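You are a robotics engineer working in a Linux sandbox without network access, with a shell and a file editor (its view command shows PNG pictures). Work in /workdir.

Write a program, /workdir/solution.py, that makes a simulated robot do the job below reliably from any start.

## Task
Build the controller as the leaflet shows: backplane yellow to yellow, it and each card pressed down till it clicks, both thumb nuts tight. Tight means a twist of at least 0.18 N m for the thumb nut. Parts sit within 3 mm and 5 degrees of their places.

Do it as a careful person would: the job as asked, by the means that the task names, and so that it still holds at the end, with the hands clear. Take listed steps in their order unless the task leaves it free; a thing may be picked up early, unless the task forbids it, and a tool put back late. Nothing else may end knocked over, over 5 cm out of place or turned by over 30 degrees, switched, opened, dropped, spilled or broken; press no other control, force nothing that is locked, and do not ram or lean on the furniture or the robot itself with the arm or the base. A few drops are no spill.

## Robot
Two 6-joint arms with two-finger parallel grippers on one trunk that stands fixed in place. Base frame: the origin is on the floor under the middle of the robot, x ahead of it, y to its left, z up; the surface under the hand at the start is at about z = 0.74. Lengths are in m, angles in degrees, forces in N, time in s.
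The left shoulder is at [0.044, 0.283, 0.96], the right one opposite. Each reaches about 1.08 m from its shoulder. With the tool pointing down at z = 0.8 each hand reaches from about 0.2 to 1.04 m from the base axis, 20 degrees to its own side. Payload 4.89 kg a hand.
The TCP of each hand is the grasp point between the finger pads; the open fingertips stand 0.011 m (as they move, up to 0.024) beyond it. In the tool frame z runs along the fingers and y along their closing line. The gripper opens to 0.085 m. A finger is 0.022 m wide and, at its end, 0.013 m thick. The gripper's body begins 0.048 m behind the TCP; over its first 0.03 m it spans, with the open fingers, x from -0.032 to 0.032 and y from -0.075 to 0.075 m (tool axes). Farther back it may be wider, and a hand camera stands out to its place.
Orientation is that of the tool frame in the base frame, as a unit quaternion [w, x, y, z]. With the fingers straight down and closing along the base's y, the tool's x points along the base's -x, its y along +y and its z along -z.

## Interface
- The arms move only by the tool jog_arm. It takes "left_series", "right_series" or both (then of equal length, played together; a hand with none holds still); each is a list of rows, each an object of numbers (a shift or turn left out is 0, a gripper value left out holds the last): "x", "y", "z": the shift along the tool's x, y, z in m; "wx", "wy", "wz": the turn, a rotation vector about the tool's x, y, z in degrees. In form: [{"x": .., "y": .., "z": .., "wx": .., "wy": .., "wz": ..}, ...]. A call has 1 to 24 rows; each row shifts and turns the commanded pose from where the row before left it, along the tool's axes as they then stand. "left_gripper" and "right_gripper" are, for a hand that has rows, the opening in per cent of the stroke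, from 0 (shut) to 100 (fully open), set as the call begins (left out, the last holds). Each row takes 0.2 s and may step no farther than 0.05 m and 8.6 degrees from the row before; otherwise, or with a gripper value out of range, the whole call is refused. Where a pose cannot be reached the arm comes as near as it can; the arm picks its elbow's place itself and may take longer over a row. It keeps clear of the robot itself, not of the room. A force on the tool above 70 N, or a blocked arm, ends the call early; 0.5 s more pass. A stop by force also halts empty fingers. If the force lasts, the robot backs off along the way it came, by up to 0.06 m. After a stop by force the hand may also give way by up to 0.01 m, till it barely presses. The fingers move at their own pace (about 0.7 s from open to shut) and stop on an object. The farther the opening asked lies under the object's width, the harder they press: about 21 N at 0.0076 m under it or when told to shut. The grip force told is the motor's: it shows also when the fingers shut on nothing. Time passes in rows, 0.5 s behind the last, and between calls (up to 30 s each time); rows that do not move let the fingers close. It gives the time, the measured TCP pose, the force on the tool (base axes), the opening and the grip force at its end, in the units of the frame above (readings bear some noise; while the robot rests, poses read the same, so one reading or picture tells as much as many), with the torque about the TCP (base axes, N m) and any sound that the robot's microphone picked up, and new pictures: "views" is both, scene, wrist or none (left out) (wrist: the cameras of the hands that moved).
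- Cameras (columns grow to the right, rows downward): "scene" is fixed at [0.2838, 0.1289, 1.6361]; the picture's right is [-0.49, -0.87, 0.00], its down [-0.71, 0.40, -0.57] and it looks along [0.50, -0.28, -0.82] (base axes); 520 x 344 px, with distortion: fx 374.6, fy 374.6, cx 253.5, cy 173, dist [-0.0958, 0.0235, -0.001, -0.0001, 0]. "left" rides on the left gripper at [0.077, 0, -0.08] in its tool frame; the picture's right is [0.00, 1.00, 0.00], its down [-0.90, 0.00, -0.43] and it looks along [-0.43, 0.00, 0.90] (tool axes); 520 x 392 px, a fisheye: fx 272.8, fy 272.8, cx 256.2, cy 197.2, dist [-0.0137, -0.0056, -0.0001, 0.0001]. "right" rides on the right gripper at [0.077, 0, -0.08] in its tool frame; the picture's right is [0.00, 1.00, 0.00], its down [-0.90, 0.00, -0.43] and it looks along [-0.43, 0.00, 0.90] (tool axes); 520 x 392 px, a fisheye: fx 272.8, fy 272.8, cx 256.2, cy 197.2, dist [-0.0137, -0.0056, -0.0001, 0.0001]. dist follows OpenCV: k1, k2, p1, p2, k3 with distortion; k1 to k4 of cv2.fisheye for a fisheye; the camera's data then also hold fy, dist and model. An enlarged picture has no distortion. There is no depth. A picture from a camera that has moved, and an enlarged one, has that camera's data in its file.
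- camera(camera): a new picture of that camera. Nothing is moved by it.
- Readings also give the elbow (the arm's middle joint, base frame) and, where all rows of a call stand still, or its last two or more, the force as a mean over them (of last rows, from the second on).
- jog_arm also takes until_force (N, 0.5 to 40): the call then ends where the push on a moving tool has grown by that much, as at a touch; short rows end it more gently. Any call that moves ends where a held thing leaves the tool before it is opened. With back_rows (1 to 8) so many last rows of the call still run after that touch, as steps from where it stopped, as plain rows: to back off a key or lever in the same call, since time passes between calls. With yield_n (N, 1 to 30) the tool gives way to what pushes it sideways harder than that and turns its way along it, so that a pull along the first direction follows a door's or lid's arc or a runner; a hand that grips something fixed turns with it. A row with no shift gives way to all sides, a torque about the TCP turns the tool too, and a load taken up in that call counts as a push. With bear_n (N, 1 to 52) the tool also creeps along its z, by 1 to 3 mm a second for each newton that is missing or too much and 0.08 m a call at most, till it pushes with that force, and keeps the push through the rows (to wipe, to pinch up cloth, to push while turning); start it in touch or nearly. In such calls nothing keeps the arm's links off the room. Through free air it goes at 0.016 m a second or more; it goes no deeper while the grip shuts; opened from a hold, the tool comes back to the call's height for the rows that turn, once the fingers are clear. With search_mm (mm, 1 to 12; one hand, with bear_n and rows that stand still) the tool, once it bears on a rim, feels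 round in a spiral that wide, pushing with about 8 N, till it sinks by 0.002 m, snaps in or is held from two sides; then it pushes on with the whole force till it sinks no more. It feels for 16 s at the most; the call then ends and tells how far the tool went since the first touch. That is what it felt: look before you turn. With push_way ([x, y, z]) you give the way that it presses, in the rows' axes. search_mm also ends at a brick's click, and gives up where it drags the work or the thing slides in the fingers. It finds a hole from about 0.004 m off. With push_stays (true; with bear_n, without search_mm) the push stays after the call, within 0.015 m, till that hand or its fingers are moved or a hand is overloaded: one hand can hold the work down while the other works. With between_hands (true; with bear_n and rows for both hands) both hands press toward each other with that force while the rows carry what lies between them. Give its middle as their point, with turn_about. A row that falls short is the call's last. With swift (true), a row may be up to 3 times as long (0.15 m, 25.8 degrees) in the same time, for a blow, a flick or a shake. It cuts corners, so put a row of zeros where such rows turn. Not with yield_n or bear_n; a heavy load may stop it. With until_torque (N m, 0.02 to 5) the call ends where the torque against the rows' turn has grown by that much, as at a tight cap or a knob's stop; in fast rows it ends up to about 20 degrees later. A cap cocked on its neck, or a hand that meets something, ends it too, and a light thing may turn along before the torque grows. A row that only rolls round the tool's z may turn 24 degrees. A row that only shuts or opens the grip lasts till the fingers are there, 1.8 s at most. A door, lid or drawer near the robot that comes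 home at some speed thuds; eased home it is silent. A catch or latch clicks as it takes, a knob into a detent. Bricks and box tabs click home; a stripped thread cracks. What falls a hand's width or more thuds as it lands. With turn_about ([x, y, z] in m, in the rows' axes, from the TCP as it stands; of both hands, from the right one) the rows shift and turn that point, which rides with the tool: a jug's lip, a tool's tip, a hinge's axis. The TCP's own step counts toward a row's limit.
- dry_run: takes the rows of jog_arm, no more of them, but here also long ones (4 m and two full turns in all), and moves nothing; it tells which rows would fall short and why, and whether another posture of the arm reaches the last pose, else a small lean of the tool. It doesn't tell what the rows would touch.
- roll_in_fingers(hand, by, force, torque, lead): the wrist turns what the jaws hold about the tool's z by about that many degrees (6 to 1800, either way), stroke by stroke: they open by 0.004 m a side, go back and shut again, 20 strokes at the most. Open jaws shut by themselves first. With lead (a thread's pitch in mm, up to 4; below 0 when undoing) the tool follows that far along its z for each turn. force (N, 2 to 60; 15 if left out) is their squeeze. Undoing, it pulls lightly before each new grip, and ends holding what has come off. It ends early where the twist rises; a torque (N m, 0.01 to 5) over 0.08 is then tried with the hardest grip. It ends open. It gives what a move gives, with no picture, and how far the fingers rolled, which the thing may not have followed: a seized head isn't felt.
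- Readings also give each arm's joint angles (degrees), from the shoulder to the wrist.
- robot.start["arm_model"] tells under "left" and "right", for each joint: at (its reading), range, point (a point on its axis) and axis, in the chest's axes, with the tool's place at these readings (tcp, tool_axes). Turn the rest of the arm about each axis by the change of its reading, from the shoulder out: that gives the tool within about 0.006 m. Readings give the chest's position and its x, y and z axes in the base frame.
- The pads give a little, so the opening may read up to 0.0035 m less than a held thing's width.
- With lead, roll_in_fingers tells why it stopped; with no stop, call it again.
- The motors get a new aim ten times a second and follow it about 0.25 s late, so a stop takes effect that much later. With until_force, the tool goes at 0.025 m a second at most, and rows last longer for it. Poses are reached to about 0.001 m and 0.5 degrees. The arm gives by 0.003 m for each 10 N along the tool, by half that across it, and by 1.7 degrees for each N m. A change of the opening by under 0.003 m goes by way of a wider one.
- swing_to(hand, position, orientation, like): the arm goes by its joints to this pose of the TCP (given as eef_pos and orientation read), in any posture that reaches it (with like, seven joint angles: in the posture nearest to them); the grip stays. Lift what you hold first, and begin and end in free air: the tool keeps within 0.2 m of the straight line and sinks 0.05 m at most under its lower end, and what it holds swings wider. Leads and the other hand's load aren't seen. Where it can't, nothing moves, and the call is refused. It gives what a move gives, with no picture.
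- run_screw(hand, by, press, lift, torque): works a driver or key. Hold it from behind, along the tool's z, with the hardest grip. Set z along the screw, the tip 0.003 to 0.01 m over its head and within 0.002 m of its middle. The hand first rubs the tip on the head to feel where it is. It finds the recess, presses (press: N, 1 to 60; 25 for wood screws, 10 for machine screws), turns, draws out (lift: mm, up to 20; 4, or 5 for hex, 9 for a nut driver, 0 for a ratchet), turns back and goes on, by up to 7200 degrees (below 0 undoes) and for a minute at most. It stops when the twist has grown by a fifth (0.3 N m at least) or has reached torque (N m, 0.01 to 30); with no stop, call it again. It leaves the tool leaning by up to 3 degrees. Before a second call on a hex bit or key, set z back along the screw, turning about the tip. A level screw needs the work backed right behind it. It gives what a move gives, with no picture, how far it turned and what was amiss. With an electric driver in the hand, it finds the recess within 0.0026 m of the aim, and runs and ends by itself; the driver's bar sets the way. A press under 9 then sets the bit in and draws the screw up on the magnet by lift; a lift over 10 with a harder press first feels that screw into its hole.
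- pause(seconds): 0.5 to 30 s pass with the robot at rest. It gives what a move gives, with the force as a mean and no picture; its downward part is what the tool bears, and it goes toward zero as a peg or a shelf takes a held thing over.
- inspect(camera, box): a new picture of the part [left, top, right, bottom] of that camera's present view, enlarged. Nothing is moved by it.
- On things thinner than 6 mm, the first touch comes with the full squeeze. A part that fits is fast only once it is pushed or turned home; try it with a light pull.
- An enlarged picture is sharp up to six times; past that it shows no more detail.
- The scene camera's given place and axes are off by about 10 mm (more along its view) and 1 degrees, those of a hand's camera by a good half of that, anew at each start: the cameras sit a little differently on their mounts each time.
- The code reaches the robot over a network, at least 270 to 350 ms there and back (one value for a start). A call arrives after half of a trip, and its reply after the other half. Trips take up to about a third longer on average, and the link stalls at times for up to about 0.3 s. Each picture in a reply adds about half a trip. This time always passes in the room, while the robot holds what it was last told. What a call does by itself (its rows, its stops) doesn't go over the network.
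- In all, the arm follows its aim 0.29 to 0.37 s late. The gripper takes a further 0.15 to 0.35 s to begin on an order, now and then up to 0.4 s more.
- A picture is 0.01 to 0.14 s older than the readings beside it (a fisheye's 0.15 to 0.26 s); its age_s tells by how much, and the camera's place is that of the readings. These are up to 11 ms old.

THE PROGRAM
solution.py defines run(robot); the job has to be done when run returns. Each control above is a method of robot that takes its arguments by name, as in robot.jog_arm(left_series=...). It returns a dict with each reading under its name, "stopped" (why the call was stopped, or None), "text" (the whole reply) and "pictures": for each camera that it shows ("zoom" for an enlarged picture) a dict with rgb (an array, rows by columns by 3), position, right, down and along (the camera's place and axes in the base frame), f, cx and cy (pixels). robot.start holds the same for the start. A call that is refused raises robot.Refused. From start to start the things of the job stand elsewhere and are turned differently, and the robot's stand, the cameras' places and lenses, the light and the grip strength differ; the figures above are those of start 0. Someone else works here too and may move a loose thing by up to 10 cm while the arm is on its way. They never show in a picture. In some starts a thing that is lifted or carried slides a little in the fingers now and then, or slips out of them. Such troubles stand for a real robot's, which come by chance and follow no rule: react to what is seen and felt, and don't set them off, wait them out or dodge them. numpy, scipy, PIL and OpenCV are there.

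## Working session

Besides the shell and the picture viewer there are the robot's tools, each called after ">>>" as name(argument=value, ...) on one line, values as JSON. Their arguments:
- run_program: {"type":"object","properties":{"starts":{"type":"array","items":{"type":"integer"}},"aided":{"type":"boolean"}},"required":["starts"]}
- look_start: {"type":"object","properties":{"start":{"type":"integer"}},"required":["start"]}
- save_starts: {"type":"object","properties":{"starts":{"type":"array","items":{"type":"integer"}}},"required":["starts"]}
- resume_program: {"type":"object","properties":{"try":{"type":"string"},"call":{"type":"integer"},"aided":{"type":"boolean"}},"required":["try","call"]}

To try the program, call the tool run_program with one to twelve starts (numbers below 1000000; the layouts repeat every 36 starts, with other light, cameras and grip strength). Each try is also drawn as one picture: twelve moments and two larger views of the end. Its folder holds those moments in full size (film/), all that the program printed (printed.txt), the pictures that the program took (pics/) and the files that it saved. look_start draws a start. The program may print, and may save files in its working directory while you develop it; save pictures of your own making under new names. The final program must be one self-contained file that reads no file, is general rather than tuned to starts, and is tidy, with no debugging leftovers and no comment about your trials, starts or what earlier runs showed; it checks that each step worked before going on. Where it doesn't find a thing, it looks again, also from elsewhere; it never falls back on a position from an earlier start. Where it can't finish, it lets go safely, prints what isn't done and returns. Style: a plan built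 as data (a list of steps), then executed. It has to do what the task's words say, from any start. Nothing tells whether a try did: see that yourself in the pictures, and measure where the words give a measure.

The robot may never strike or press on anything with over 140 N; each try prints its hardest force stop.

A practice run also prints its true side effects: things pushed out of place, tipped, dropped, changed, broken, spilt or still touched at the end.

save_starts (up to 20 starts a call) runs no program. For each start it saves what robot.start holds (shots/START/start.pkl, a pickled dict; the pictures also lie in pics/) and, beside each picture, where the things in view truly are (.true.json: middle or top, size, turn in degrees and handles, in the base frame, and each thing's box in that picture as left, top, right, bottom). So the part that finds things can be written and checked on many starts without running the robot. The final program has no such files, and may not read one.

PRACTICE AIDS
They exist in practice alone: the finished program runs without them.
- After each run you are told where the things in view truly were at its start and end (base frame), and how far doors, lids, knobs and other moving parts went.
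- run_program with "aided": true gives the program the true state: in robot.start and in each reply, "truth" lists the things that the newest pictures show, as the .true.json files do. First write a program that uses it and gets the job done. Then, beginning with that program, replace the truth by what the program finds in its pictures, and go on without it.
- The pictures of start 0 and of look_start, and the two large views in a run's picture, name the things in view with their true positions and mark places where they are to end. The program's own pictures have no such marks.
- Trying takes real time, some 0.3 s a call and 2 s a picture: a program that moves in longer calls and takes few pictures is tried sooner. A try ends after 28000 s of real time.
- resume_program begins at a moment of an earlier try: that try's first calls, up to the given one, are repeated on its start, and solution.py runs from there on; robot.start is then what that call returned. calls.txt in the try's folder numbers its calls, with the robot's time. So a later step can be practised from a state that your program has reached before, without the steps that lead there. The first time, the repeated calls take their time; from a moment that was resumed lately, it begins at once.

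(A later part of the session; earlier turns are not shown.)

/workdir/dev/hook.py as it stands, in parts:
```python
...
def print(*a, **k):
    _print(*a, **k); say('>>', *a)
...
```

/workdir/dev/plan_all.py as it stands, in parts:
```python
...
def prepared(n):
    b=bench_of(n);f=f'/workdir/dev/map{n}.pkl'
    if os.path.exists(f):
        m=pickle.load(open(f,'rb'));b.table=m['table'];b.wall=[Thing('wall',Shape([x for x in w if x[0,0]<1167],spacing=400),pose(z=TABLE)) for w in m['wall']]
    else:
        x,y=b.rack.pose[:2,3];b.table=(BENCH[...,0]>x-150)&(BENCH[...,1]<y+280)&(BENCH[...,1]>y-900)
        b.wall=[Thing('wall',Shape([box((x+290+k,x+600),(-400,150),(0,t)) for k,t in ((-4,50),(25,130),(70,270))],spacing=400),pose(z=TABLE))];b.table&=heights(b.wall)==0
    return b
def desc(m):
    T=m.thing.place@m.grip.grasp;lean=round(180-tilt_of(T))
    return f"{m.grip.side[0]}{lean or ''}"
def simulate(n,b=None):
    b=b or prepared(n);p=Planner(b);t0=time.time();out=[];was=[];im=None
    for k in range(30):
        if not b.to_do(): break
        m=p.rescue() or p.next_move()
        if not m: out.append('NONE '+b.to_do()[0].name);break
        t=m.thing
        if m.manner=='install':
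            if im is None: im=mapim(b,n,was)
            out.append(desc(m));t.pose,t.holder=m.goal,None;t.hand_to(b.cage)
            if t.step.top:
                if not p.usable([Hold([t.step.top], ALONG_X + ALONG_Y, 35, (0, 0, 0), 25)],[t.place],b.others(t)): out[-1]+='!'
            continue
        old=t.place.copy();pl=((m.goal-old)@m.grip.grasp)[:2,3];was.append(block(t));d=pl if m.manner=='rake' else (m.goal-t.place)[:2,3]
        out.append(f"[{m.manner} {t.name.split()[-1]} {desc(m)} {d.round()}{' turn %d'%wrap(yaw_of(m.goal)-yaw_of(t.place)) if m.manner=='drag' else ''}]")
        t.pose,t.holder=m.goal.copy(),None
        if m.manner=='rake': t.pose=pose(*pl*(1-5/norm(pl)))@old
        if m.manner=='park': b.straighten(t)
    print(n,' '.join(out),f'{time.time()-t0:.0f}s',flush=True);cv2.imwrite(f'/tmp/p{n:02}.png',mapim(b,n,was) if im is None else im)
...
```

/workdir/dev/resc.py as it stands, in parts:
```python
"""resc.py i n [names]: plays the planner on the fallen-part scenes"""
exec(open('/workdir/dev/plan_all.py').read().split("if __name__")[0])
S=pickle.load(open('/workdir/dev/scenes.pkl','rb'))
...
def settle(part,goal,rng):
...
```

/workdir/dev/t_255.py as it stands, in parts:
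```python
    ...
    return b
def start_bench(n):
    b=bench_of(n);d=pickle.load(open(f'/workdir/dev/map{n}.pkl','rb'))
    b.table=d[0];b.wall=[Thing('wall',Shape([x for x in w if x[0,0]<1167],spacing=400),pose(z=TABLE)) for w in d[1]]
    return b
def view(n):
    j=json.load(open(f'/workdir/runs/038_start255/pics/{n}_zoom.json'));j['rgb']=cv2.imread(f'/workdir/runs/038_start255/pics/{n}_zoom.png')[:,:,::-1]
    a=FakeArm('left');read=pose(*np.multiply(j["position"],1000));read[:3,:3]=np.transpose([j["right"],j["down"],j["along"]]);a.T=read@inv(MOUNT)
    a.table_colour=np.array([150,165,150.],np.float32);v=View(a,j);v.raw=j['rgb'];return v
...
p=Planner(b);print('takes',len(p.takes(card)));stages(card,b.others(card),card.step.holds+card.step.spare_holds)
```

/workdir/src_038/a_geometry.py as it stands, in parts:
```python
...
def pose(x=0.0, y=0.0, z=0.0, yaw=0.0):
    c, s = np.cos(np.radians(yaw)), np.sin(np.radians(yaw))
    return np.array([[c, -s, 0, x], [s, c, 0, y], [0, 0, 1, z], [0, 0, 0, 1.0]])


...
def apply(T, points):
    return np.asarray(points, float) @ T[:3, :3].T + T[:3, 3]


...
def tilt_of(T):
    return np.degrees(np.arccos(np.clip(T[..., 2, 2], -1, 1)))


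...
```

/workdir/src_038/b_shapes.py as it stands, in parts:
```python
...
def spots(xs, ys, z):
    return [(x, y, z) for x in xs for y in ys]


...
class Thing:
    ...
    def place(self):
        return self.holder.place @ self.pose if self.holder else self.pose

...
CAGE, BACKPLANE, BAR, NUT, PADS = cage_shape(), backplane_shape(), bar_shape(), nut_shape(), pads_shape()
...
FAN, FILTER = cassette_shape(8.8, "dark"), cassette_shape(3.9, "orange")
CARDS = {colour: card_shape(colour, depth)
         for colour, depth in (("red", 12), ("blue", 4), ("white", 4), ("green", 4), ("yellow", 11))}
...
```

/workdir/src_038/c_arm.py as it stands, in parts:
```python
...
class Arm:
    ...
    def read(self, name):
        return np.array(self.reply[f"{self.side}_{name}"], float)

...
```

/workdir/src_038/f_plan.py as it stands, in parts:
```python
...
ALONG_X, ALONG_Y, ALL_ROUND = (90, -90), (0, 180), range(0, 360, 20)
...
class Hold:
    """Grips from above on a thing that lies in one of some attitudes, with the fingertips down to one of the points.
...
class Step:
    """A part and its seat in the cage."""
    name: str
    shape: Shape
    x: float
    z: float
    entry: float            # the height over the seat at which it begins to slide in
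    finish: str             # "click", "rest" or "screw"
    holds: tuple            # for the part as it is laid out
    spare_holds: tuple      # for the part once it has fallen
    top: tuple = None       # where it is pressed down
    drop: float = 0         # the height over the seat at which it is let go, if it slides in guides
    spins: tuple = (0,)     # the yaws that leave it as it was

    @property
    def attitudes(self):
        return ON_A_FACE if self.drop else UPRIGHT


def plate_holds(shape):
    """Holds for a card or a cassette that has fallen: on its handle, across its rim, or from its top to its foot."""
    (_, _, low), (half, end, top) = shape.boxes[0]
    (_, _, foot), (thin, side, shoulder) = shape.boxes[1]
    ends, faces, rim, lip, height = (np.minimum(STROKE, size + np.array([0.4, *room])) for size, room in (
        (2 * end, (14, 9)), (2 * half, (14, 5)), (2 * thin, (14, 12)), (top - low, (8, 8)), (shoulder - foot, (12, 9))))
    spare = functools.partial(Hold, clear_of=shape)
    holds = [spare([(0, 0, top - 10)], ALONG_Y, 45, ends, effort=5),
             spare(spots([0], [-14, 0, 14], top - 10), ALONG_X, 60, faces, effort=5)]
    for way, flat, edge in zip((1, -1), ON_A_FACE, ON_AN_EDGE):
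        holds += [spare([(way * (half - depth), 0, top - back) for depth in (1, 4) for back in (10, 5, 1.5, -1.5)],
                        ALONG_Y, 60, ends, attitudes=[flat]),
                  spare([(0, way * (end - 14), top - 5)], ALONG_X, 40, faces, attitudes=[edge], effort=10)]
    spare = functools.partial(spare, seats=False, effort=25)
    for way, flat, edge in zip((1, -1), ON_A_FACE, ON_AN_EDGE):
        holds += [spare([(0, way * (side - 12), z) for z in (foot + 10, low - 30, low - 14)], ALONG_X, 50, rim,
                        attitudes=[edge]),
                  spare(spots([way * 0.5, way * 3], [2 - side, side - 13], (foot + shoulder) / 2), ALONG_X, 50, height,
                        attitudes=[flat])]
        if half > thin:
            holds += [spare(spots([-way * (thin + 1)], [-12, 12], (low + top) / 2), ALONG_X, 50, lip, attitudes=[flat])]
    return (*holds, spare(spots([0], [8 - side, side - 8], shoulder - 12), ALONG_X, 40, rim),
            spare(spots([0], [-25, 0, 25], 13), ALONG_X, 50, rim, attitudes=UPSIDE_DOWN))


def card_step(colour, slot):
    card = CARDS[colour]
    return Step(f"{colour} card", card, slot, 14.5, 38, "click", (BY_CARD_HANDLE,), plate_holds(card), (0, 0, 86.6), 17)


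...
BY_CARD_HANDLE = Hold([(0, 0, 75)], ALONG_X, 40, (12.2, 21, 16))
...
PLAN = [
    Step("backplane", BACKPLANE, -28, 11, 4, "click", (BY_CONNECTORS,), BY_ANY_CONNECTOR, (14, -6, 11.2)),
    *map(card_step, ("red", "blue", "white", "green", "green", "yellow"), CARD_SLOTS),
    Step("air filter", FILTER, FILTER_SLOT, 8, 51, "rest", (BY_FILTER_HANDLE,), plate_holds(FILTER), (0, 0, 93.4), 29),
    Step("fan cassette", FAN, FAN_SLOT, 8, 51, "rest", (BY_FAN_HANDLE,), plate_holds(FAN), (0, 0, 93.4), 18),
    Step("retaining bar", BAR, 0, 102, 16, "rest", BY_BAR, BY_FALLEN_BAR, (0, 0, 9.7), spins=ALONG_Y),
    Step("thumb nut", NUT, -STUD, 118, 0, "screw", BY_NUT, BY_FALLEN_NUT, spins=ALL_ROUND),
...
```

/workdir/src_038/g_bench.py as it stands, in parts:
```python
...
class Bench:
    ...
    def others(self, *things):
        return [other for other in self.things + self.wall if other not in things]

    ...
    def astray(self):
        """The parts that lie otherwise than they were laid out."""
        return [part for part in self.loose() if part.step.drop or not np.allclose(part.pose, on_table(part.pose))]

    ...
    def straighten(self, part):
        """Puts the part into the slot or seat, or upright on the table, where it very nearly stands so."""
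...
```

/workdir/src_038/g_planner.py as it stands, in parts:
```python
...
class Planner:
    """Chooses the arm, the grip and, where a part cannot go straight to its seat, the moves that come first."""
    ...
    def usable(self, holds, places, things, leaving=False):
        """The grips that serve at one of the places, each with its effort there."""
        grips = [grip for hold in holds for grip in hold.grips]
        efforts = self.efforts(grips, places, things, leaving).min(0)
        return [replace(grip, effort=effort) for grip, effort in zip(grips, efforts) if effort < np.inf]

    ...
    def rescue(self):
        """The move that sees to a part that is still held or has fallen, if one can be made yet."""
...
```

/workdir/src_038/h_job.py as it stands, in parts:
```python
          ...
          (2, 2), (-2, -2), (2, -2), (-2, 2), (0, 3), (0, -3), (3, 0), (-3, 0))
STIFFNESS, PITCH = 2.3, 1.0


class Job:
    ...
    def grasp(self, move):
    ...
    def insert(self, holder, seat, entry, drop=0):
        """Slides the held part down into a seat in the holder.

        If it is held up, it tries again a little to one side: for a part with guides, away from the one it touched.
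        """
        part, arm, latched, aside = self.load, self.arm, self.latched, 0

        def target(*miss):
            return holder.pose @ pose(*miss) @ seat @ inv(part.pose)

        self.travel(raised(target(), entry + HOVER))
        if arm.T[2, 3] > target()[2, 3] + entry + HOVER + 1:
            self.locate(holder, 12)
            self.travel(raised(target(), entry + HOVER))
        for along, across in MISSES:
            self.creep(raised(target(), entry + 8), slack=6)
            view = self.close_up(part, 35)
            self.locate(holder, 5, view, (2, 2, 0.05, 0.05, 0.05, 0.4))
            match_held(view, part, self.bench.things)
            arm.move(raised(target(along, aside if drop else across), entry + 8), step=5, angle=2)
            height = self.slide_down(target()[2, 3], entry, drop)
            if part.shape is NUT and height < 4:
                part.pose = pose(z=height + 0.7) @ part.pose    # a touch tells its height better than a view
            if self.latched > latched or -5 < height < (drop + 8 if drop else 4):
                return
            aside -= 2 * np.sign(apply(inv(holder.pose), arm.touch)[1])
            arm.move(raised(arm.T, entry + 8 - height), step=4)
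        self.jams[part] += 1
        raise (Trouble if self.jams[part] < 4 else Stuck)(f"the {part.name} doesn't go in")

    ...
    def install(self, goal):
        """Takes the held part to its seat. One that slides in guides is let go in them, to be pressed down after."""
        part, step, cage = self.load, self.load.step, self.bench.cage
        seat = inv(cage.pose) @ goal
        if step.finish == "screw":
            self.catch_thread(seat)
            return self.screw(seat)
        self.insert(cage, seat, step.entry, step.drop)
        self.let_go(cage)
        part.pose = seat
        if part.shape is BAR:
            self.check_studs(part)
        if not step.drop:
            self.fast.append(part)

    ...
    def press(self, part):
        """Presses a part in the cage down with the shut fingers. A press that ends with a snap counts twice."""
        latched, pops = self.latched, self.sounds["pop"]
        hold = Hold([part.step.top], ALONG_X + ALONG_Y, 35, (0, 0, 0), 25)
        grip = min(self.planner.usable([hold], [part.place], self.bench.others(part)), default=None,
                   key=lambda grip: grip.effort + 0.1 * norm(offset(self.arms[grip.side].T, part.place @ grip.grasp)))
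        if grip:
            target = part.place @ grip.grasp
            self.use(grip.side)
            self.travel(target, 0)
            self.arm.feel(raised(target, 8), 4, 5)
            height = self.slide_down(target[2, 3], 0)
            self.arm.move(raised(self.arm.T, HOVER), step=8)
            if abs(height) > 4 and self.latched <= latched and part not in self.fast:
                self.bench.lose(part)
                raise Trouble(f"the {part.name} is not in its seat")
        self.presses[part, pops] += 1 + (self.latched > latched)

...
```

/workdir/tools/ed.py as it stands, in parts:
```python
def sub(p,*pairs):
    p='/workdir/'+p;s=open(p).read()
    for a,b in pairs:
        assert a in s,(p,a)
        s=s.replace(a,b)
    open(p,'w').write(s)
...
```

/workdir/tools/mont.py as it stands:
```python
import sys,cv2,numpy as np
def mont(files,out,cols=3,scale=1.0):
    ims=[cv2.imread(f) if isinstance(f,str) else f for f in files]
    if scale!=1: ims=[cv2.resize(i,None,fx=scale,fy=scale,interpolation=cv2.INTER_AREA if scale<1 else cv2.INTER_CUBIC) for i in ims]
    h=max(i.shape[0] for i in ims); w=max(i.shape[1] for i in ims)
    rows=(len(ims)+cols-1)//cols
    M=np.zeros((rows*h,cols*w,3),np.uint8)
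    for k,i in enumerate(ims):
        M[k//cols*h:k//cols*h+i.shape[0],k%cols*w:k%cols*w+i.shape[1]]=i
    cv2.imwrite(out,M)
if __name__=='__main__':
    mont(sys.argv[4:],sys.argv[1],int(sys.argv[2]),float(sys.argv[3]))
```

```bash
cd /workdir && cat dev/whyr.py; cat dev/off.py
```

```text
exec(open('/workdir/dev/resc.py').read().rsplit("if __name__",1)[0])
def stages(part,things,holds):
    for k,hold in enumerate(holds):
        for side in SIDES if hold.grips else ():
            T=part.place@np.array([g.grasp for g in hold.grips if g.side==side]);ok=strain(side,T,0)<np.inf;c=[ok.sum()]
            f,h=finger_boxes(hold.width,hold.opening),hand_boxes(hold.opening);solid=things+[BENCH_TOP]
            ok&=(strain(side,backed(T,HOVER),0)<np.inf)&(strain(side,raised(T,hold.rise),0)<np.inf);c+=[ok.sum()]
            ok&=clearance(f,T,[BENCH_TOP])>.4;c+=[ok.sum()]
            if not ok.any(): continue
            cf,ch,cw=clearance(f,T,things),clearance(h,T,solid),clearance(JOINT[None],placed(wrist_points(side,T)),solid).min(1)
            m=np.minimum(cf-1,np.minimum(ch-3,cw-8));i=np.where(ok,m,-99).argmax()
            who=lambda b:min(solid,key=lambda t:clearance(b,T[i],[t])).name
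            if m[i]>-7: print('   hold',k,side,'w',round(hold.width),[int(x) for x in c],f'best finger {cf[i]:.1f} ({who(f)}) hand {ch[i]:.1f} ({who(h)}) wrist {cw[i]:.1f} lean {180-tilt_of(T[i]):.0f}')
def plan_view(b,part,tag):
    im=np.full((400,400,3),255,'uint8');c=apply(part.place,part.shape.middle)
    for t in b.things+b.wall:
        for bx in t.shape.boxes:
            P=apply(t.place,corners(bx));u=np.c_[200-(P[:,1]-c[1])*1.1,200-(P[:,0]-c[0])*1.1].astype(np.int32);z=min(1,(P[:,2].max()-740)/110)
            cv2.polylines(im,[cv2.convexHull(u)],True,(0,0,255) if t is part else (int(255*z),int(180*(1-z)),0),1)
    cv2.putText(im,tag+' '+str(c.round()),(4,14),0,.5,(0,0,0));return im
ims=[]
for a in sys.argv[1].split(','):
    b,part=load_scene(a);p=Planner(b)
    print(a,part.name,'takes',len(p.takes(part)),'handle at',apply(part.place,(0,0,80)).round(),'foot',part.place[:3,3].round())
    stages(part,b.others(part),part.step.holds+part.step.spare_holds);ims.append(plan_view(b,part,a))
mont(ims,'/workdir/v/a.png',3)
"""offline helpers: exec this"""
import pickle,sys,glob,json,time
for f in sorted(glob.glob('/workdir/src/[a-y]*.py')): exec(compile(open(f).read(),f,'exec'))
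np.set_printoptions(suppress=True,precision=2,linewidth=170)
sys.path.insert(0,'/workdir/tools')
from mont import mont
class FakeArm(Arm):
    width=85
    def __init__(s,side): s.side=side;s.mount=MOUNT.copy();s.T=pose(520,480 if side=='left' else -480,1050)@DOWN;s.width=85
def load(run):
    L=pickle.load(open(f'/workdir/runs/{run}/log.pkl','rb'));arms={s:FakeArm(s) for s in SIDES};V=[]
    for l in L:
        if l['kind']!='pic':continue
        a=arms[l['side']];p=l['pic'];a.T=l['T'].copy();a.width=l['width'];v=View(a,p);v.tag=l['tag'];v.raw=p['rgb'];V.append(v)
    return arms,V
def covered(things): return heights(things)>0
def layout(n):
    T={}
    for f in glob.glob(f'/workdir/shots/{n%36}/pics/*.true.json'):
        for t in json.load(open(f))['things']:
            c=np.array(t['centre'])*1000;T[(t['name'],round(c[0]),round(c[1]))]=pose(c[0],c[1],round(t['foot_top_z'][0]*1000),t['yaw'])
    W={}
    for (k,_,_),p in T.items(): W.setdefault(k.replace(' plug-in card',''),[]).append(p)
    return W
def draw(view,shown,things,scale=1,gamma=1):
    im=cv2.resize(view.raw[:,:,::-1],None,fx=scale,fy=scale,interpolation=cv2.INTER_CUBIC).copy()
    if gamma!=1: im=(255*(im/255.)**gamma).astype('uint8')
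    for t in shown:
        P=apply(view.frame_of(t),t.shape.pieces);P=(P[:,:1]+(P[:,1:]-P[:,:1])*np.linspace(0,1,3)[:,None]).reshape(-1,3)
        P=P[view.clear(P,things)]
        for u in (view.project(P)+.5)*scale-.5:
            if 0<=u[0]<im.shape[1]-1 and 0<=u[1]<im.shape[0]-1: im[int(u[1]+.5),int(u[0]+.5)]=(255,0,255)
    return im
def bench_of(n):
    """a Bench at the true poses of layout n"""
    W=layout(n);b=Bench();b.sought=[]
    b.cage.pose=W['card cage'][0]
    rack=Thing('card rack',RACK,pose(*(W['white'][0][:2,3]+W['blue'][0][:2,3])/2,740,-90));stand=Thing('stand',STAND,pose(*(W['fan cassette'][0][:2,3]+W['air filter'][0][:2,3])/2,740,-90))
    for p in b.parts:
        p.pose=W[p.name.replace(' card','')].pop()
        if p.shape in (FAN,FILTER): p.hand_to(stand)
        elif 'card' in p.name: p.hand_to(rack);p.pose[1,3]=0
    b.things=[b.cage,rack,stand]+b.parts;b.rack=rack
    return b
def mapim(b,tag,extra=()):
    im=np.dstack([b.table*150]*3).astype('uint8')
    for w in b.wall:
        for bx in w.shape.boxes[::3]: im[covered([Thing('',Shape([bx]),pose())])]=(0,0,200)
    im[covered(extra)]=(255,160,0);im[covered(b.things)]=(0,200,0)
    im=im[::-1,::-1].copy();cv2.putText(im,str(tag),(4,220),0,.5,(0,255,255));return im
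def restore(state):
    arms={s:FakeArm(s) for s in SIDES};b=Bench();b.sought=[];things=[]
    for s,(T,mount,tc,w) in state['arms'].items(): a=arms[s];a.T,a.mount,a.table_colour,a.width=T,mount,tc,w
    for name,shape,p,h,k in state['things']:
        t=b.cage if name=='cage' else b.parts[k] if k is not None else Thing(name,eval(shape));t.pose=p;things.append(t)
    for t,(_,_,_,h,_) in zip(things,state['things']): t.holder=None if h is None else arms[h] if isinstance(h,str) else things[h]
    b.things=things
    return b,arms,arms[state['side']]
def getview(run,n):
    d=pickle.load(open(f'/workdir/runs/{run}/view{n:03}.pkl','rb'));b,arms,arm=restore(d['state'])
    v=View(arm,d['pic']);v.raw=d['pic']['rgb'];v.truth=d['truth'];v.call=d['call']
    return b,v
def getstate(run,n):
    d=pickle.load(open(f'/workdir/runs/{run}/state{n:03}.pkl','rb'));b,arms,arm=restore(d['state'])
    b.table=d['table'];b.wall=[Thing('wall',Shape([x for x in w if x[0,0]<1167],spacing=400),pose(z=TABLE)) for w in d['wall']]
    return b,arms
```

```bash
cd /workdir && cat > /tmp/e1.py <<'EOF'
import sys; sys.path.insert(0,'/workdir/tools')
from ed import sub
sub('src/h_job.py',
("part, arm, latched, aside = self.load, self.arm, self.latched, 0\n",
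 "part, arm, latched, aside = self.load, self.arm, self.latched, 0\n        guided = part.step.drop > 0\n"),
("aside if drop else across","aside if guided else across"),
("(drop + 8 if drop else 4)","(drop + 8 if guided else 4)"),
("self.insert(cage, seat, step.entry, step.drop)","self.insert(cage, seat, step.entry, BAR_DROP if part.shape is BAR else step.drop)"),
("""        hold = Hold([part.step.top], ALONG_X + ALONG_Y, 35, (0, 0, 0), 25)
        grip = min(self.planner.usable([hold], [part.place], self.bench.others(part)), default=None,
""","""        holds = [Hold([top], ALONG_X + ALONG_Y, 35, (0, 0, 0), 25, effort=10 * abs(top[1])) for top in part.step.tops]
        grip = min(self.planner.usable(holds, [part.place], self.bench.others(part)), default=None,
"""),
("STIFFNESS, PITCH = 2.3, 1.0\n","STIFFNESS, PITCH = 2.3, 1.0\nBAR_DROP = 2            # let go this high, so that the fingertips stay off the cards\n"),
)
sub('src/f_plan.py',
("    top: tuple = None       # where it is pressed down\n","    tops: tuple = ()        # where it can be pressed down\n"),
("""    card = CARDS[colour]
    return Step(f"{colour} card", card, slot, 14.5, 38, "click", (BY_CARD_HANDLE,), plate_holds(card), (0, 0, 86.6), 17)
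""","""    card, tops = CARDS[colour], spots([0], [0, -21, 21, -23, 23], 86.6)
    return Step(f"{colour} card", card, slot, 14.5, 38, "click", (BY_CARD_HANDLE,), plate_holds(card), tops, 17)
"""),
("BY_ANY_CONNECTOR, (14, -6, 11.2))","BY_ANY_CONNECTOR, [(14, -6, 11.2)])"),
("plate_holds(FILTER), (0, 0, 93.4), 29)","plate_holds(FILTER), [(0, 0, 93.4)], 29)"),
("plate_holds(FAN), (0, 0, 93.4), 18)","plate_holds(FAN), [(0, 0, 93.4)], 18)"),
("BY_FALLEN_BAR, (0, 0, 9.7), spins","BY_FALLEN_BAR, [(0, 0, 9.7)], spins"),
)
EOF
python3 /tmp/e1.py; grep -n "\.top\b" src/*.py dev/hook.py; python3 - <<'EOF'
import re
s=open('/workdir/dev/t_255.py').read()
i=s.index("def start_bench");j=s.index("def view")
s=s[:i]+"start_bench=prepared\n"+s[j:]
open('/workdir/dev/t_255.py','w').write(s)
s=open('/workdir/dev/plan_all.py').read()
s=s.replace("if t.step.top:","if t.step.tops:").replace("Hold([t.step.top],","Hold(t.step.tops[:1],")
open('/workdir/dev/plan_all.py','w').write(s)
EOF
cat dev/resc.py | head -50; OMP_NUM_THREADS=1 timeout 300 python3 dev/t_255.py
```

```text
"""resc.py i n [names]: plays the planner on the fallen-part scenes"""
exec(open('/workdir/dev/plan_all.py').read().split("if __name__")[0])
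S=pickle.load(open('/workdir/dev/scenes.pkl','rb'))
def canon(T): return T@pose(yaw=-np.degrees(np.arctan2(*T[2,:2])))
def load_scene(a):
    d=S[a];st=dict(d['state']);st['arms']={s:(PARK[s],MOUNT,None,85) for s in SIDES};b,arms,_=restore(st)
    b.table=d['table'];b.wall=[Thing('wall',Shape(list(w),spacing=400),pose(z=TABLE)) for w in d['wall']]
    part=b.parts[d['k']]
    if part.shape is NUT: part.pose=canon(part.pose)
    return b,part
def settle(part,goal,rng):
    T=nudged(goal,np.r_[rng.normal(0,2,2),0,0,0,rng.normal(0,2)])
    if part.step.drop:   # rests on two of its boxes
        T=T@turn(y=90)@turn(y=-90) ;best=None
        if abs(tilt_of(T)-90)>25: 
            up=T[:3,0]*np.sign(T[2,0] or 1);T=nudged(T@pose(*part.shape.middle),np.r_[0,0,0,rotation_between(up,(0,0,1))])@pose(*-part.shape.middle)
        T=min((grounded(part.shape,turned(part.shape,T,y=a)) for a in np.arange(-25,25,.5)),key=lambda T:apply(T,(0,0,50))[2])
    else:
        up=max((s*T[:3,k] for k in range(3) for s in (1,-1)),key=lambda v:v[2])
        if part.shape is NUT: T=canon(T);up=T[:3,2] if tilt_of(T)<72 else -T[:3,2] if tilt_of(T)>108 else T[:3,1]
        T=nudged(T,np.r_[0,0,0,rotation_between(up,(0,0,1))])
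    return grounded(part.shape,canon(T) if part.shape is NUT else T)
def play(a,steps=5):
    b,part=load_scene(a);p=Planner(b);out=[];t0=time.time();rng=np.random.default_rng(1);tilt=tilt_of(part.pose);n=len(p.takes(part))
    for k in range(steps):
        if part not in b.astray(): out.append('OK');break
        m=p.rescue()
        if not m: out.append('NONE');break
        t=m.thing
        out.append(f"{m.manner}{'' if t is part else '-'+t.name.split()[0]} {desc(m)}>{180-tilt_of(m.goal@m.grip.grasp):.0f} w{m.grip.hold.width:.0f} e{m.grip.effort:.0f}")
        t.holder=None;t.pose=m.goal.copy() if m.manner in('park','install') else settle(t,m.goal,rng)
        if t.step: b.straighten(t)
    else: out.append('LOOP' if part in b.astray() else 'OK')
    print(a,part.name.split()[0],f't{tilt:.0f} n{n} {time.time()-t0:.0f}s',' | '.join(out),flush=True)
if __name__=='__main__':
    names=sys.argv[3].split(',') if len(sys.argv)>3 else list(S)
    for a in names[int(sys.argv[1])::int(sys.argv[2])]: play(a)
[[  0.01   1.    -0.   791.61]
 [ -1.     0.01  -0.01  53.26]
 [ -0.01   0.     1.   740.65]
 [  0.     0.     0.     1.  ]]
[[  0.04   0.05  -1.   834.13]
 [ -0.     1.     0.05  25.96]
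 [  1.     0.     0.04 745.95]
 [  0.     0.     0.     1.  ]] [791.03  28.17 750.38]
takes 0
   hold 5 right w 48 [174, 166, 166] best finger -4.4 (card rack) hand 5.8 (card rack) wrist 30.0 lean 2
   hold 5 left w 48 [182, 174, 174] best finger -4.4 (card rack) hand 5.8 (card rack) wrist 30.0 lean 2
   hold 11 right w 65 [114, 106, 106] best finger -2.2 (card rack) hand 1.3 (card rack) wrist 30.0 lean 2
   hold 11 left w 65 [140, 134, 134] best finger -2.2 (card rack) hand 1.3 (card rack) wrist 30.0 lean 2
```

View /workdir/v/a.png

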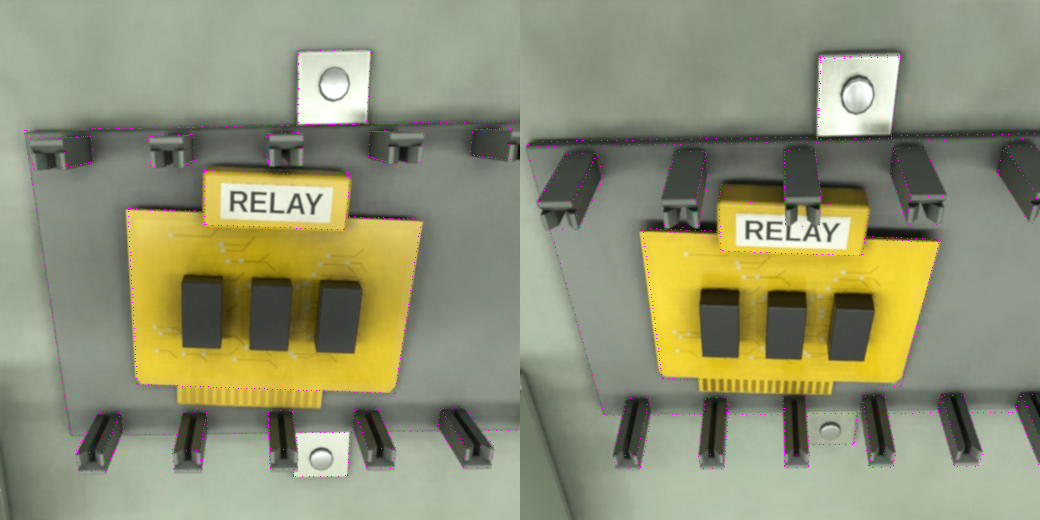

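```bash
cd /workdir && cat > /tmp/e2.py <<'EOF'
import sys; sys.path.insert(0,'/workdir/tools')
from ed import sub
sub('src/f_plan.py',
("""            holds += [spare(spots([-way * (thin + 1)], [-12, 12], (low + top) / 2), ALONG_X, 50, lip, attitudes=[flat])]
""","""            over = -way * (thin + 1)
            holds += [spare(spots([over], [-12, 12], (low + top) / 2), ALONG_X, 50, lip, attitudes=[flat]),
                      spare([(over, 0, top - back) for back in (8, 11, 14)], ALONG_Y, 20, ends, attitudes=[flat])]
"""))
EOF
python3 /tmp/e2.py; cat >> dev/t_255.py <<'EOF'
rng=np.random.default_rng(1);part=card
for k in range(5):
    if part not in b.astray(): print('OK');break
    m=p.rescue()
    if not m: print('NONE');break
    t=m.thing
    print(f"{m.manner} {t.name} {desc(m)}>{180-tilt_of(m.goal@m.grip.grasp):.0f} w{m.grip.hold.width:.0f} e{m.grip.effort:.0f}",m.goal[:3,3],m.grip.grasp[:3,3])
    t.holder=None;t.pose=m.goal.copy() if m.manner in('park','install') else settle(t,m.goal,rng)
    if t.step: b.straighten(t)
# pressing with the bar on
for n in (0,3,7,12,33):
    b=prepared(n);p=Planner(b)
    for q in b.parts[:10]: q.pose=pose(q.step.x,0,q.step.z);q.holder=b.cage
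    for bar in (1,0):
        if not bar: b.parts[9].pose=pose(0,0,-500)
        out=[]
        for q in b.parts[:7]:
            holds = [Hold([top], ALONG_X + ALONG_Y, 35, (0, 0, 0), 25, effort=10 * abs(top[1])) for top in q.step.tops]
            g=min(p.usable(holds,[q.place],b.others(q)),default=None,key=lambda g:g.effort)
            out.append(g and f"{g.side[0]} {apply(g.grasp,(0,0,24)).round()} lean{180-tilt_of(q.place@g.grasp):.0f} e{g.effort:.0f}")
        print(n,'bar' if bar else 'open',out)
EOF
OMP_NUM_THREADS=1 timeout 400 python3 dev/t_255.py; cat src/g_bench.py
```

```text
[[  0.01   1.    -0.   791.61]
 [ -1.     0.01  -0.01  53.26]
 [ -0.01   0.     1.   740.65]
 [  0.     0.     0.     1.  ]]
[[  0.04   0.05  -1.   834.13]
 [ -0.     1.     0.05  25.96]
 [  1.     0.     0.04 745.95]
 [  0.     0.     0.     1.  ]] [791.03  28.17 750.38]
takes 50
   hold 5 right w 48 [174, 166, 166] best finger -4.4 (card rack) hand 5.8 (card rack) wrist 30.0 lean 2
   hold 5 left w 48 [182, 174, 174] best finger -4.4 (card rack) hand 5.8 (card rack) wrist 30.0 lean 2
   hold 12 right w 65 [114, 106, 106] best finger -2.2 (card rack) hand 1.3 (card rack) wrist 30.0 lean 2
   hold 12 left w 65 [140, 134, 134] best finger -2.2 (card rack) hand 1.3 (card rack) wrist 30.0 lean 2
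   hold 14 right w 48 [50, 48, 48] best finger 4.7 (card rack) hand 9.5 (card rack) wrist 30.0 lean 2
   hold 14 left w 48 [54, 54, 54] best finger 4.7 (card rack) hand 9.5 (card rack) wrist 30.0 lean 2
lay yellow card l2>0 w48 e33 [883.3 258.  745.8] [23.42  0.   72.6 ]
install yellow card r41>45 w48 e26 [ 871.8  -255.94  754.5 ] [15.37  0.   96.95]
OK
0 bar [None, 'r [  0. -21.  87.] lean0 e222', 'r [  0. -21.  87.] lean0 e222', 'r [  0. -21.  87.] lean0 e222', 'r [  0. -21.  87.] lean0 e222', 'r [  0. -21.  87.] lean0 e222', 'r [  0. -21.  87.] lean0 e222']
0 open [None, 'r [ 0.  0. 87.] lean0 e0', 'r [ 0.  0. 87.] lean0 e0', 'r [ 0.  0. 87.] lean0 e0', 'r [ 0.  0. 87.] lean0 e0', 'r [ 0.  0. 87.] lean0 e0', 'r [ 0.  0. 87.] lean0 e0']
3 bar [None, 'r [  0. -21.  87.] lean0 e224', 'r [  0. -21.  87.] lean0 e222', 'r [  0. -21.  87.] lean0 e222', 'r [  0. -21.  87.] lean0 e222', 'r [  0. -21.  87.] lean0 e222', 'r [  0. -21.  87.] lean0 e222']
3 open [None, 'r [ 0.  1. 87.] lean5 e4', 'r [ 0.  1. 87.] lean5 e3', 'r [ 0.  0. 87.] lean0 e2', 'r [ 0.  0. 87.] lean0 e0', 'r [ 0.  0. 87.] lean0 e0', 'r [ 0.  0. 87.] lean0 e0']
7 bar [None, 'r [  0. -21.  87.] lean0 e223', 'r [  0. -21.  87.] lean0 e223', 'r [  0. -21.  87.] lean0 e223', 'r [  0. -21.  87.] lean0 e223', 'r [  0. -21.  87.] lean0 e223', 'r [  0. -21.  87.] lean0 e223']
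7 open [None, 'r [ 0.  0. 87.] lean0 e0', 'r [ 0.  0. 87.] lean0 e0', 'r [ 0.  0. 87.] lean0 e0', 'r [ 0.  0. 87.] lean0 e0', 'r [ 0.  0. 87.] lean0 e0', 'r [ 0.  0. 87.] lean0 e0']
12 bar [None, 'r [  0. -21.  87.] lean0 e222', 'r [  0. -21.  87.] lean0 e222', 'r [  0. -21.  87.] lean0 e222', 'r [  0. -21.  87.] lean0 e222', 'r [  0. -21.  87.] lean0 e222', 'r [  0. -21.  87.] lean0 e222']
12 open [None, 'r [ 0.  0. 87.] lean0 e0', 'r [ 0.  0. 87.] lean0 e0', 'r [ 0.  0. 87.] lean0 e0', 'r [ 0.  0. 87.] lean0 e0', 'r [ 0.  0. 87.] lean0 e0', 'r [ 0.  0. 87.] lean0 e0']
33 bar [None, 'r [ 0. 21. 87.] lean0 e222', 'r [ 0. 21. 87.] lean0 e222', 'r [ 0. 21. 87.] lean0 e222', 'r [ 0. 21. 87.] lean0 e222', 'r [ 0. 21. 87.] lean0 e222', 'r [ 0. 21. 87.] lean0 e222']
33 open [None, 'r [ 0.  0. 87.] lean0 e0', 'r [ 0.  0. 87.] lean0 e0', 'r [ 0.  0. 87.] lean0 e0', 'r [ 0.  0. 87.] lean0 e0', 'r [ 0.  0. 87.] lean0 e0', 'r [ 0.  0. 87.] lean0 e0']


# ---------------------------------------------------------------- the bench

ON_TABLE, ANYHOW = (5, 5, 0.05, 0.05, 0.05, 3), (6, 6, 6, 8, 8, 8)
WALL_SLOPE, WALL_STEPS = 1.87, (0, 12, 24, 38, 52, 72, 145)


def block(thing, margin=0):
    """A solid block around the thing."""
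    return Thing(thing.name, Shape([thing.shape.bounds + [[-margin], [margin]]], spacing=400), thing.place)


def footprint(shape, inset=0):
    (x0, y0, z0), (x1, y1, z1) = shape.bounds + [[inset], [-inset]]
    return np.array(spots(np.linspace(x0, x1, 7), np.linspace(y0, y1, 3), z0) + spots((x0, x1), (y0, y1), z1))


def grounded(shape, T):
    """The pose moved up or down till the shape touches the table."""
    return raised(T, TABLE - min(apply(T, corners(b))[:, 2].min() for b in shape.boxes))


class Bench:
    """What lies where."""

    def __init__(self):
        self.cage = Thing("cage", CAGE)
        self.parts = [Thing(step.name, step.shape, step=step) for step in PLAN]
        self.sought = [self.cage, Thing("card rack", LOADED_RACK), Thing("cassette stand", LOADED_STAND),
                       *(part for part in self.parts if part.shape in (BACKPLANE, BAR, NUT))]
        self.things, self.wall = [], []
        self.table = self.clutter = None

    def others(self, *things):
        return [other for other in self.things + self.wall if other not in things]

    def loose(self):
        return [thing for thing in self.things if thing.step and not thing.holder]

    def astray(self):
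        """The parts that lie otherwise than they were laid out."""
        return [part for part in self.loose() if part.step.drop or not np.allclose(part.pose, on_table(part.pose))]

    def seated(self):
        return [part for part in self.parts if part.holder is self.cage]

    def to_do(self):
        return [part for part in self.parts if part.holder is not self.cage]

    def lose(self, *parts):
        """Marks the parts as ones that have to be looked for."""
        for part in parts:
            part.hand_to(None)
            self.things.remove(part)

    def seats(self, part):
        return np.array([self.cage.pose @ pose(part.step.x, 0, part.step.z, spin) for spin in part.step.spins])

    def slots(self, part):
        """The holders and places of the free slots in which the part can stand."""
        slots = [(holder, holder.pose @ pose(x, 0, HOLDER_FLOOR, yaw)) for holder in self.things
                 for x in {RACK: RACK_SLOTS, STAND: STAND_SLOTS}.get(holder.shape, ()) for yaw in ALONG_Y]
        taken = [other.place[:3, 3] for other in self.others(part) if other.step]
        return [(holder, place) for holder, place in slots
                if part.step.drop and lengths(taken - place[:3, 3]).min() > 10]

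    def homes(self, part):
        """The free slots, and the seat if it is the part's turn."""
        return self.slots(part) + [(self.cage, seat) for seat in self.seats(part) if part is self.to_do()[0]]

    def straighten(self, part):
        """Puts the part into the slot or seat, or upright on the table, where it very nearly stands so."""
        points = corners(part.shape.bounds)
        for holder, place in self.homes(part) + [(None, on_table(part.place))]:
            error = offset(place, part.place)
            on_stud = holder and part.shape is NUT and norm(error[:2]) < 6 and -10 < error[2] < 3
            if on_stud or lengths(apply(place, points) - apply(part.place, points)).max() < 7:
                part.pose, part.holder = raised(place, error[2] if on_stud else 0), None
                return part.hand_to(holder)

    # ---- things as they were laid out

    def find(self, views, thing):
        """Searches the table for the thing, which what it holds may hide in part. Tells whether it is there."""
        own = [part for part in self.things if part.holder is thing]
        others, before, found = self.others(thing, *own, *self.wall), thing.pose, []
        things, bar = others + own + [thing], thing.shape is BAR
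        for score, thing.pose in search(views, thing.shape, others, 40 if bar else 4):
            if score > (0.4 if own else 0.6) and clearance(thing.shape.boxes, thing.pose, others) > -8:
                fit(views, {thing: ON_TABLE}, things, (7, 5, 4, 3, 2, 2))
                if recognised(views, thing, things, 0.5 - 0.15 * bar) and (not bar or pierced(views, thing, things)):
                    score += support(views, thing, things) + bar * colour_match(views, thing, things)
                    found.append((score, on_table(thing.pose)))
        thing.pose = max(found, key=lambda entry: entry[0])[1] if found else before
        return bool(found)

    def survey(self, views):
        """Looks for all that is still sought, and maps the table once all is found."""
        for thing in list(self.sought):
            if self.find(views, thing):
                self.sought.remove(thing)
                self.things.append(thing)
                if thing.shape is LOADED_RACK:
                    self.unpack(views, thing, RACK, RACK_SLOTS, list(CARDS.values()), (0, 180))
                elif thing.shape is LOADED_STAND:
                    self.unpack(views, thing, STAND, STAND_SLOTS, (FAN, FILTER), (0,))
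        if not self.sought:
            self.map_table(views)

    def unpack(self, views, holder, empty, slots, kinds, spins):
        """Tells by their colours which parts stand in the holder's slots, and which way they face."""
        parts = [part for part in self.parts if part.shape in kinds]
        places, trials = [pose(slot, 0, HOLDER_FLOOR) for slot in slots], []
        for holder.pose in [holder.pose @ pose(yaw=spin) for spin in spins]:
            matches = np.array([[colour_match(views, replace(part, pose=place, holder=holder), self.things)
                                 for place in places] for part in parts])
            rows, columns = linear_sum_assignment(matches, maximize=True)
            trials.append((matches[rows, columns].sum(), holder.pose, columns))
        _, holder.pose, columns = max(trials, key=lambda trial: trial[0])
        holder.shape = empty
        for part, column in zip(parts, columns):
            part.pose, part.holder = places[column], holder
        self.things += parts

    def bareness(self, views):
        """A map that is above 0 on bare table, below 0 on anything unknown and 0 where the views don't see."""
        blocks = [block(thing, 10) for thing in self.things]
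        return bench_map(views, blocks, 0, lambda view, pixels: sample(view.likeness("bare"), pixels) - 0.4)

    def map_table(self, views):
        """Maps the table, and takes whatever stands behind it, such as the leaflet, for a sloping wall."""
        bare = self.bareness(views)
        self.clutter = cv2.dilate((bare < 0).astype(np.uint8), disc(5)) > 0
        foreign = cv2.morphologyEx((bare < 0).astype(np.uint8), cv2.MORPH_OPEN, np.ones((3, 3)))
        _, labels, stats, _ = cv2.connectedComponentsWithStats(foreign)
        foreign = (labels > 0) & (stats[labels, cv2.CC_STAT_AREA] > 250)
        labels = cv2.connectedComponents((~foreign).astype(np.uint8), connectivity=4)[1]
        begun = np.cumsum((bare > 0.3) | (heights(self.things) > 0), axis=0) > 0
        self.table = (labels == labels[cells(self.cage.pose[:3, 3])]) & begun
        within = cv2.erode(self.table.astype(np.uint8), np.ones((1, 21)))
        behind = foreign & (np.cumsum(within, axis=0) > 60)
        front = np.where(behind, BENCH[..., 0], 1400).min(0)
        usual = median_filter(front, 41)
        front, boxes = minimum_filter(np.clip(front, usual - 12, usual), 5) // 8 * 8, []
        for x, columns in itertools.groupby(zip(front, BENCH[0, :, 1]), lambda column: column[0]):
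            ys = [y for _, y in columns]
            boxes += [box((x + back, x + 300), (ys[0] - CELL / 2, ys[-1] + CELL / 2), (0, WALL_SLOPE * further))
                      for back, further in zip(WALL_STEPS, WALL_STEPS[1:]) if x + back < BENCH[-1, 0, 0]]
        self.wall = [Thing("wall", Shape(boxes, spacing=400), pose(z=TABLE))] if boxes else []

    # ---- parts that have fallen

    def strays(self, views):
        """The middles of the largest patches on the table that were bare, and that no known thing accounts for."""
        foreign = (self.bareness(views) < 0) & self.table & ~self.clutter
        foreign = cv2.morphologyEx(foreign.astype(np.uint8), cv2.MORPH_CLOSE, disc(7))
        _, _, stats, middles = cv2.connectedComponentsWithStats(cv2.morphologyEx(foreign, cv2.MORPH_OPEN, disc(3)))
        largest = np.argsort(-stats[1:, cv2.CC_STAT_AREA])[:3] + 1
        return [np.r_[BENCH[0, 0] + CELL * middles[k, ::-1], TABLE] for k in largest]

    def ranked(self, views, part, starts):
        """The poses to which the part fits from these, the likeliest first, each with its likelihood."""
        things, found = self.things + [part], []
        for part.pose in starts:
            fit(views, {part: ANYHOW}, things, (10, 8, 6, 4, 3, 2, 2))
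            found.append((likelihood(views, part, things), part.pose))
        return sorted(found, key=lambda entry: -entry[0])

    def guesses(self, views, part, spot):
        """Where the part may lie near the spot."""
        homes = [place for _, place in self.homes(part) if norm((place[:3, 3] - spot)[:2]) < 80]
        found = self.ranked(views, part, homes + search_space(views, part.shape, self.things, spot))
        again = [start for _, place in distinct(found, part.shape)[:4] for start in lookalikes(part.shape, place)]
        found = sorted(found + self.ranked(views, part, again), key=lambda entry: -entry[0])
        return [place for score, place in distinct(found, part.shape)[:3] if score > 0.5]

    def confirm(self, views, part, last):
        """Fits the part to close views of its guessed place. Tells whether it is there.

        Where no label tells which way it faces, it is taken to have turned the shorter way from its last pose.
        """
        score, part.pose = self.ranked(views, part, lookalikes(part.shape, part.pose))[0]
        if score < 0.75:
            return False
        if part.shape is BAR and tilt_of(part.pose) > 90:
            part.pose = turned(BAR, part.pose, x=180)
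        if part.shape is NUT:
            part.pose = part.pose @ pose(yaw=-np.degrees(np.arctan2(*part.pose[2, :2])))
        votes = label_votes(views, part, self.things) if part.shape in CARDS.values() else 0
        if part.step.drop and votes + 0.002 * np.sum(part.pose[:3, :2] * last[:3, :2]) < 0:
            part.pose = part.pose @ pose(yaw=180)
        if abs(grounded(part.shape, part.pose) - part.pose).max() < 3:
            part.pose = grounded(part.shape, part.pose)
        self.things.append(part)
        self.straighten(part)
        return True

    # ---- ways through the air

    def course(self, arm, target):
        """Poses that lead from over the tool to over the target. A load stays low, and off the table's edges."""
        load = [thing for thing in self.things if thing.holder is arm]
        hand = outline(np.r_[finger_boxes(0, arm.width), hand_boxes(STROKE)])
        points = dotted(np.concatenate([hand] + [apply(part.pose, outline(part.shape.boxes)) for part in load]), 20)
        relief = np.maximum(heights(self.others(*load, *self.wall), 12) + 12, TABLE + (22 if load else 140))
        way = np.array([arm.T] + between(arm.side, arm.T, target, 25 if load else 42))
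        way[1:-1, 2, 3] = way[[0, -1], 2, 3].min()
        aside = np.outer(np.sin(np.linspace(0, np.pi, len(way))), np.cross((target - arm.T)[:3, 3], (0, 0, 1)))
        ways = {bulge: skimming(arm.side, placed(bulge * aside) @ way, points.reshape(-1, 3), relief,
                                heights(self.wall, 6), 15 if load else 30)
                for bulge in ((0, 0.2, -0.2, 0.4, -0.4) if load else (0,))}

        def risk(bulge):
            track = (ways[bulge] @ load[0].pose)[:, :3, 3]
            return np.mean(track[:, 2] + 2 * np.maximum(0, 130 - inland(self.table)[cells(track)])) + 40 * abs(bulge)

        return ways[min(ways, key=risk) if load else 0]
```

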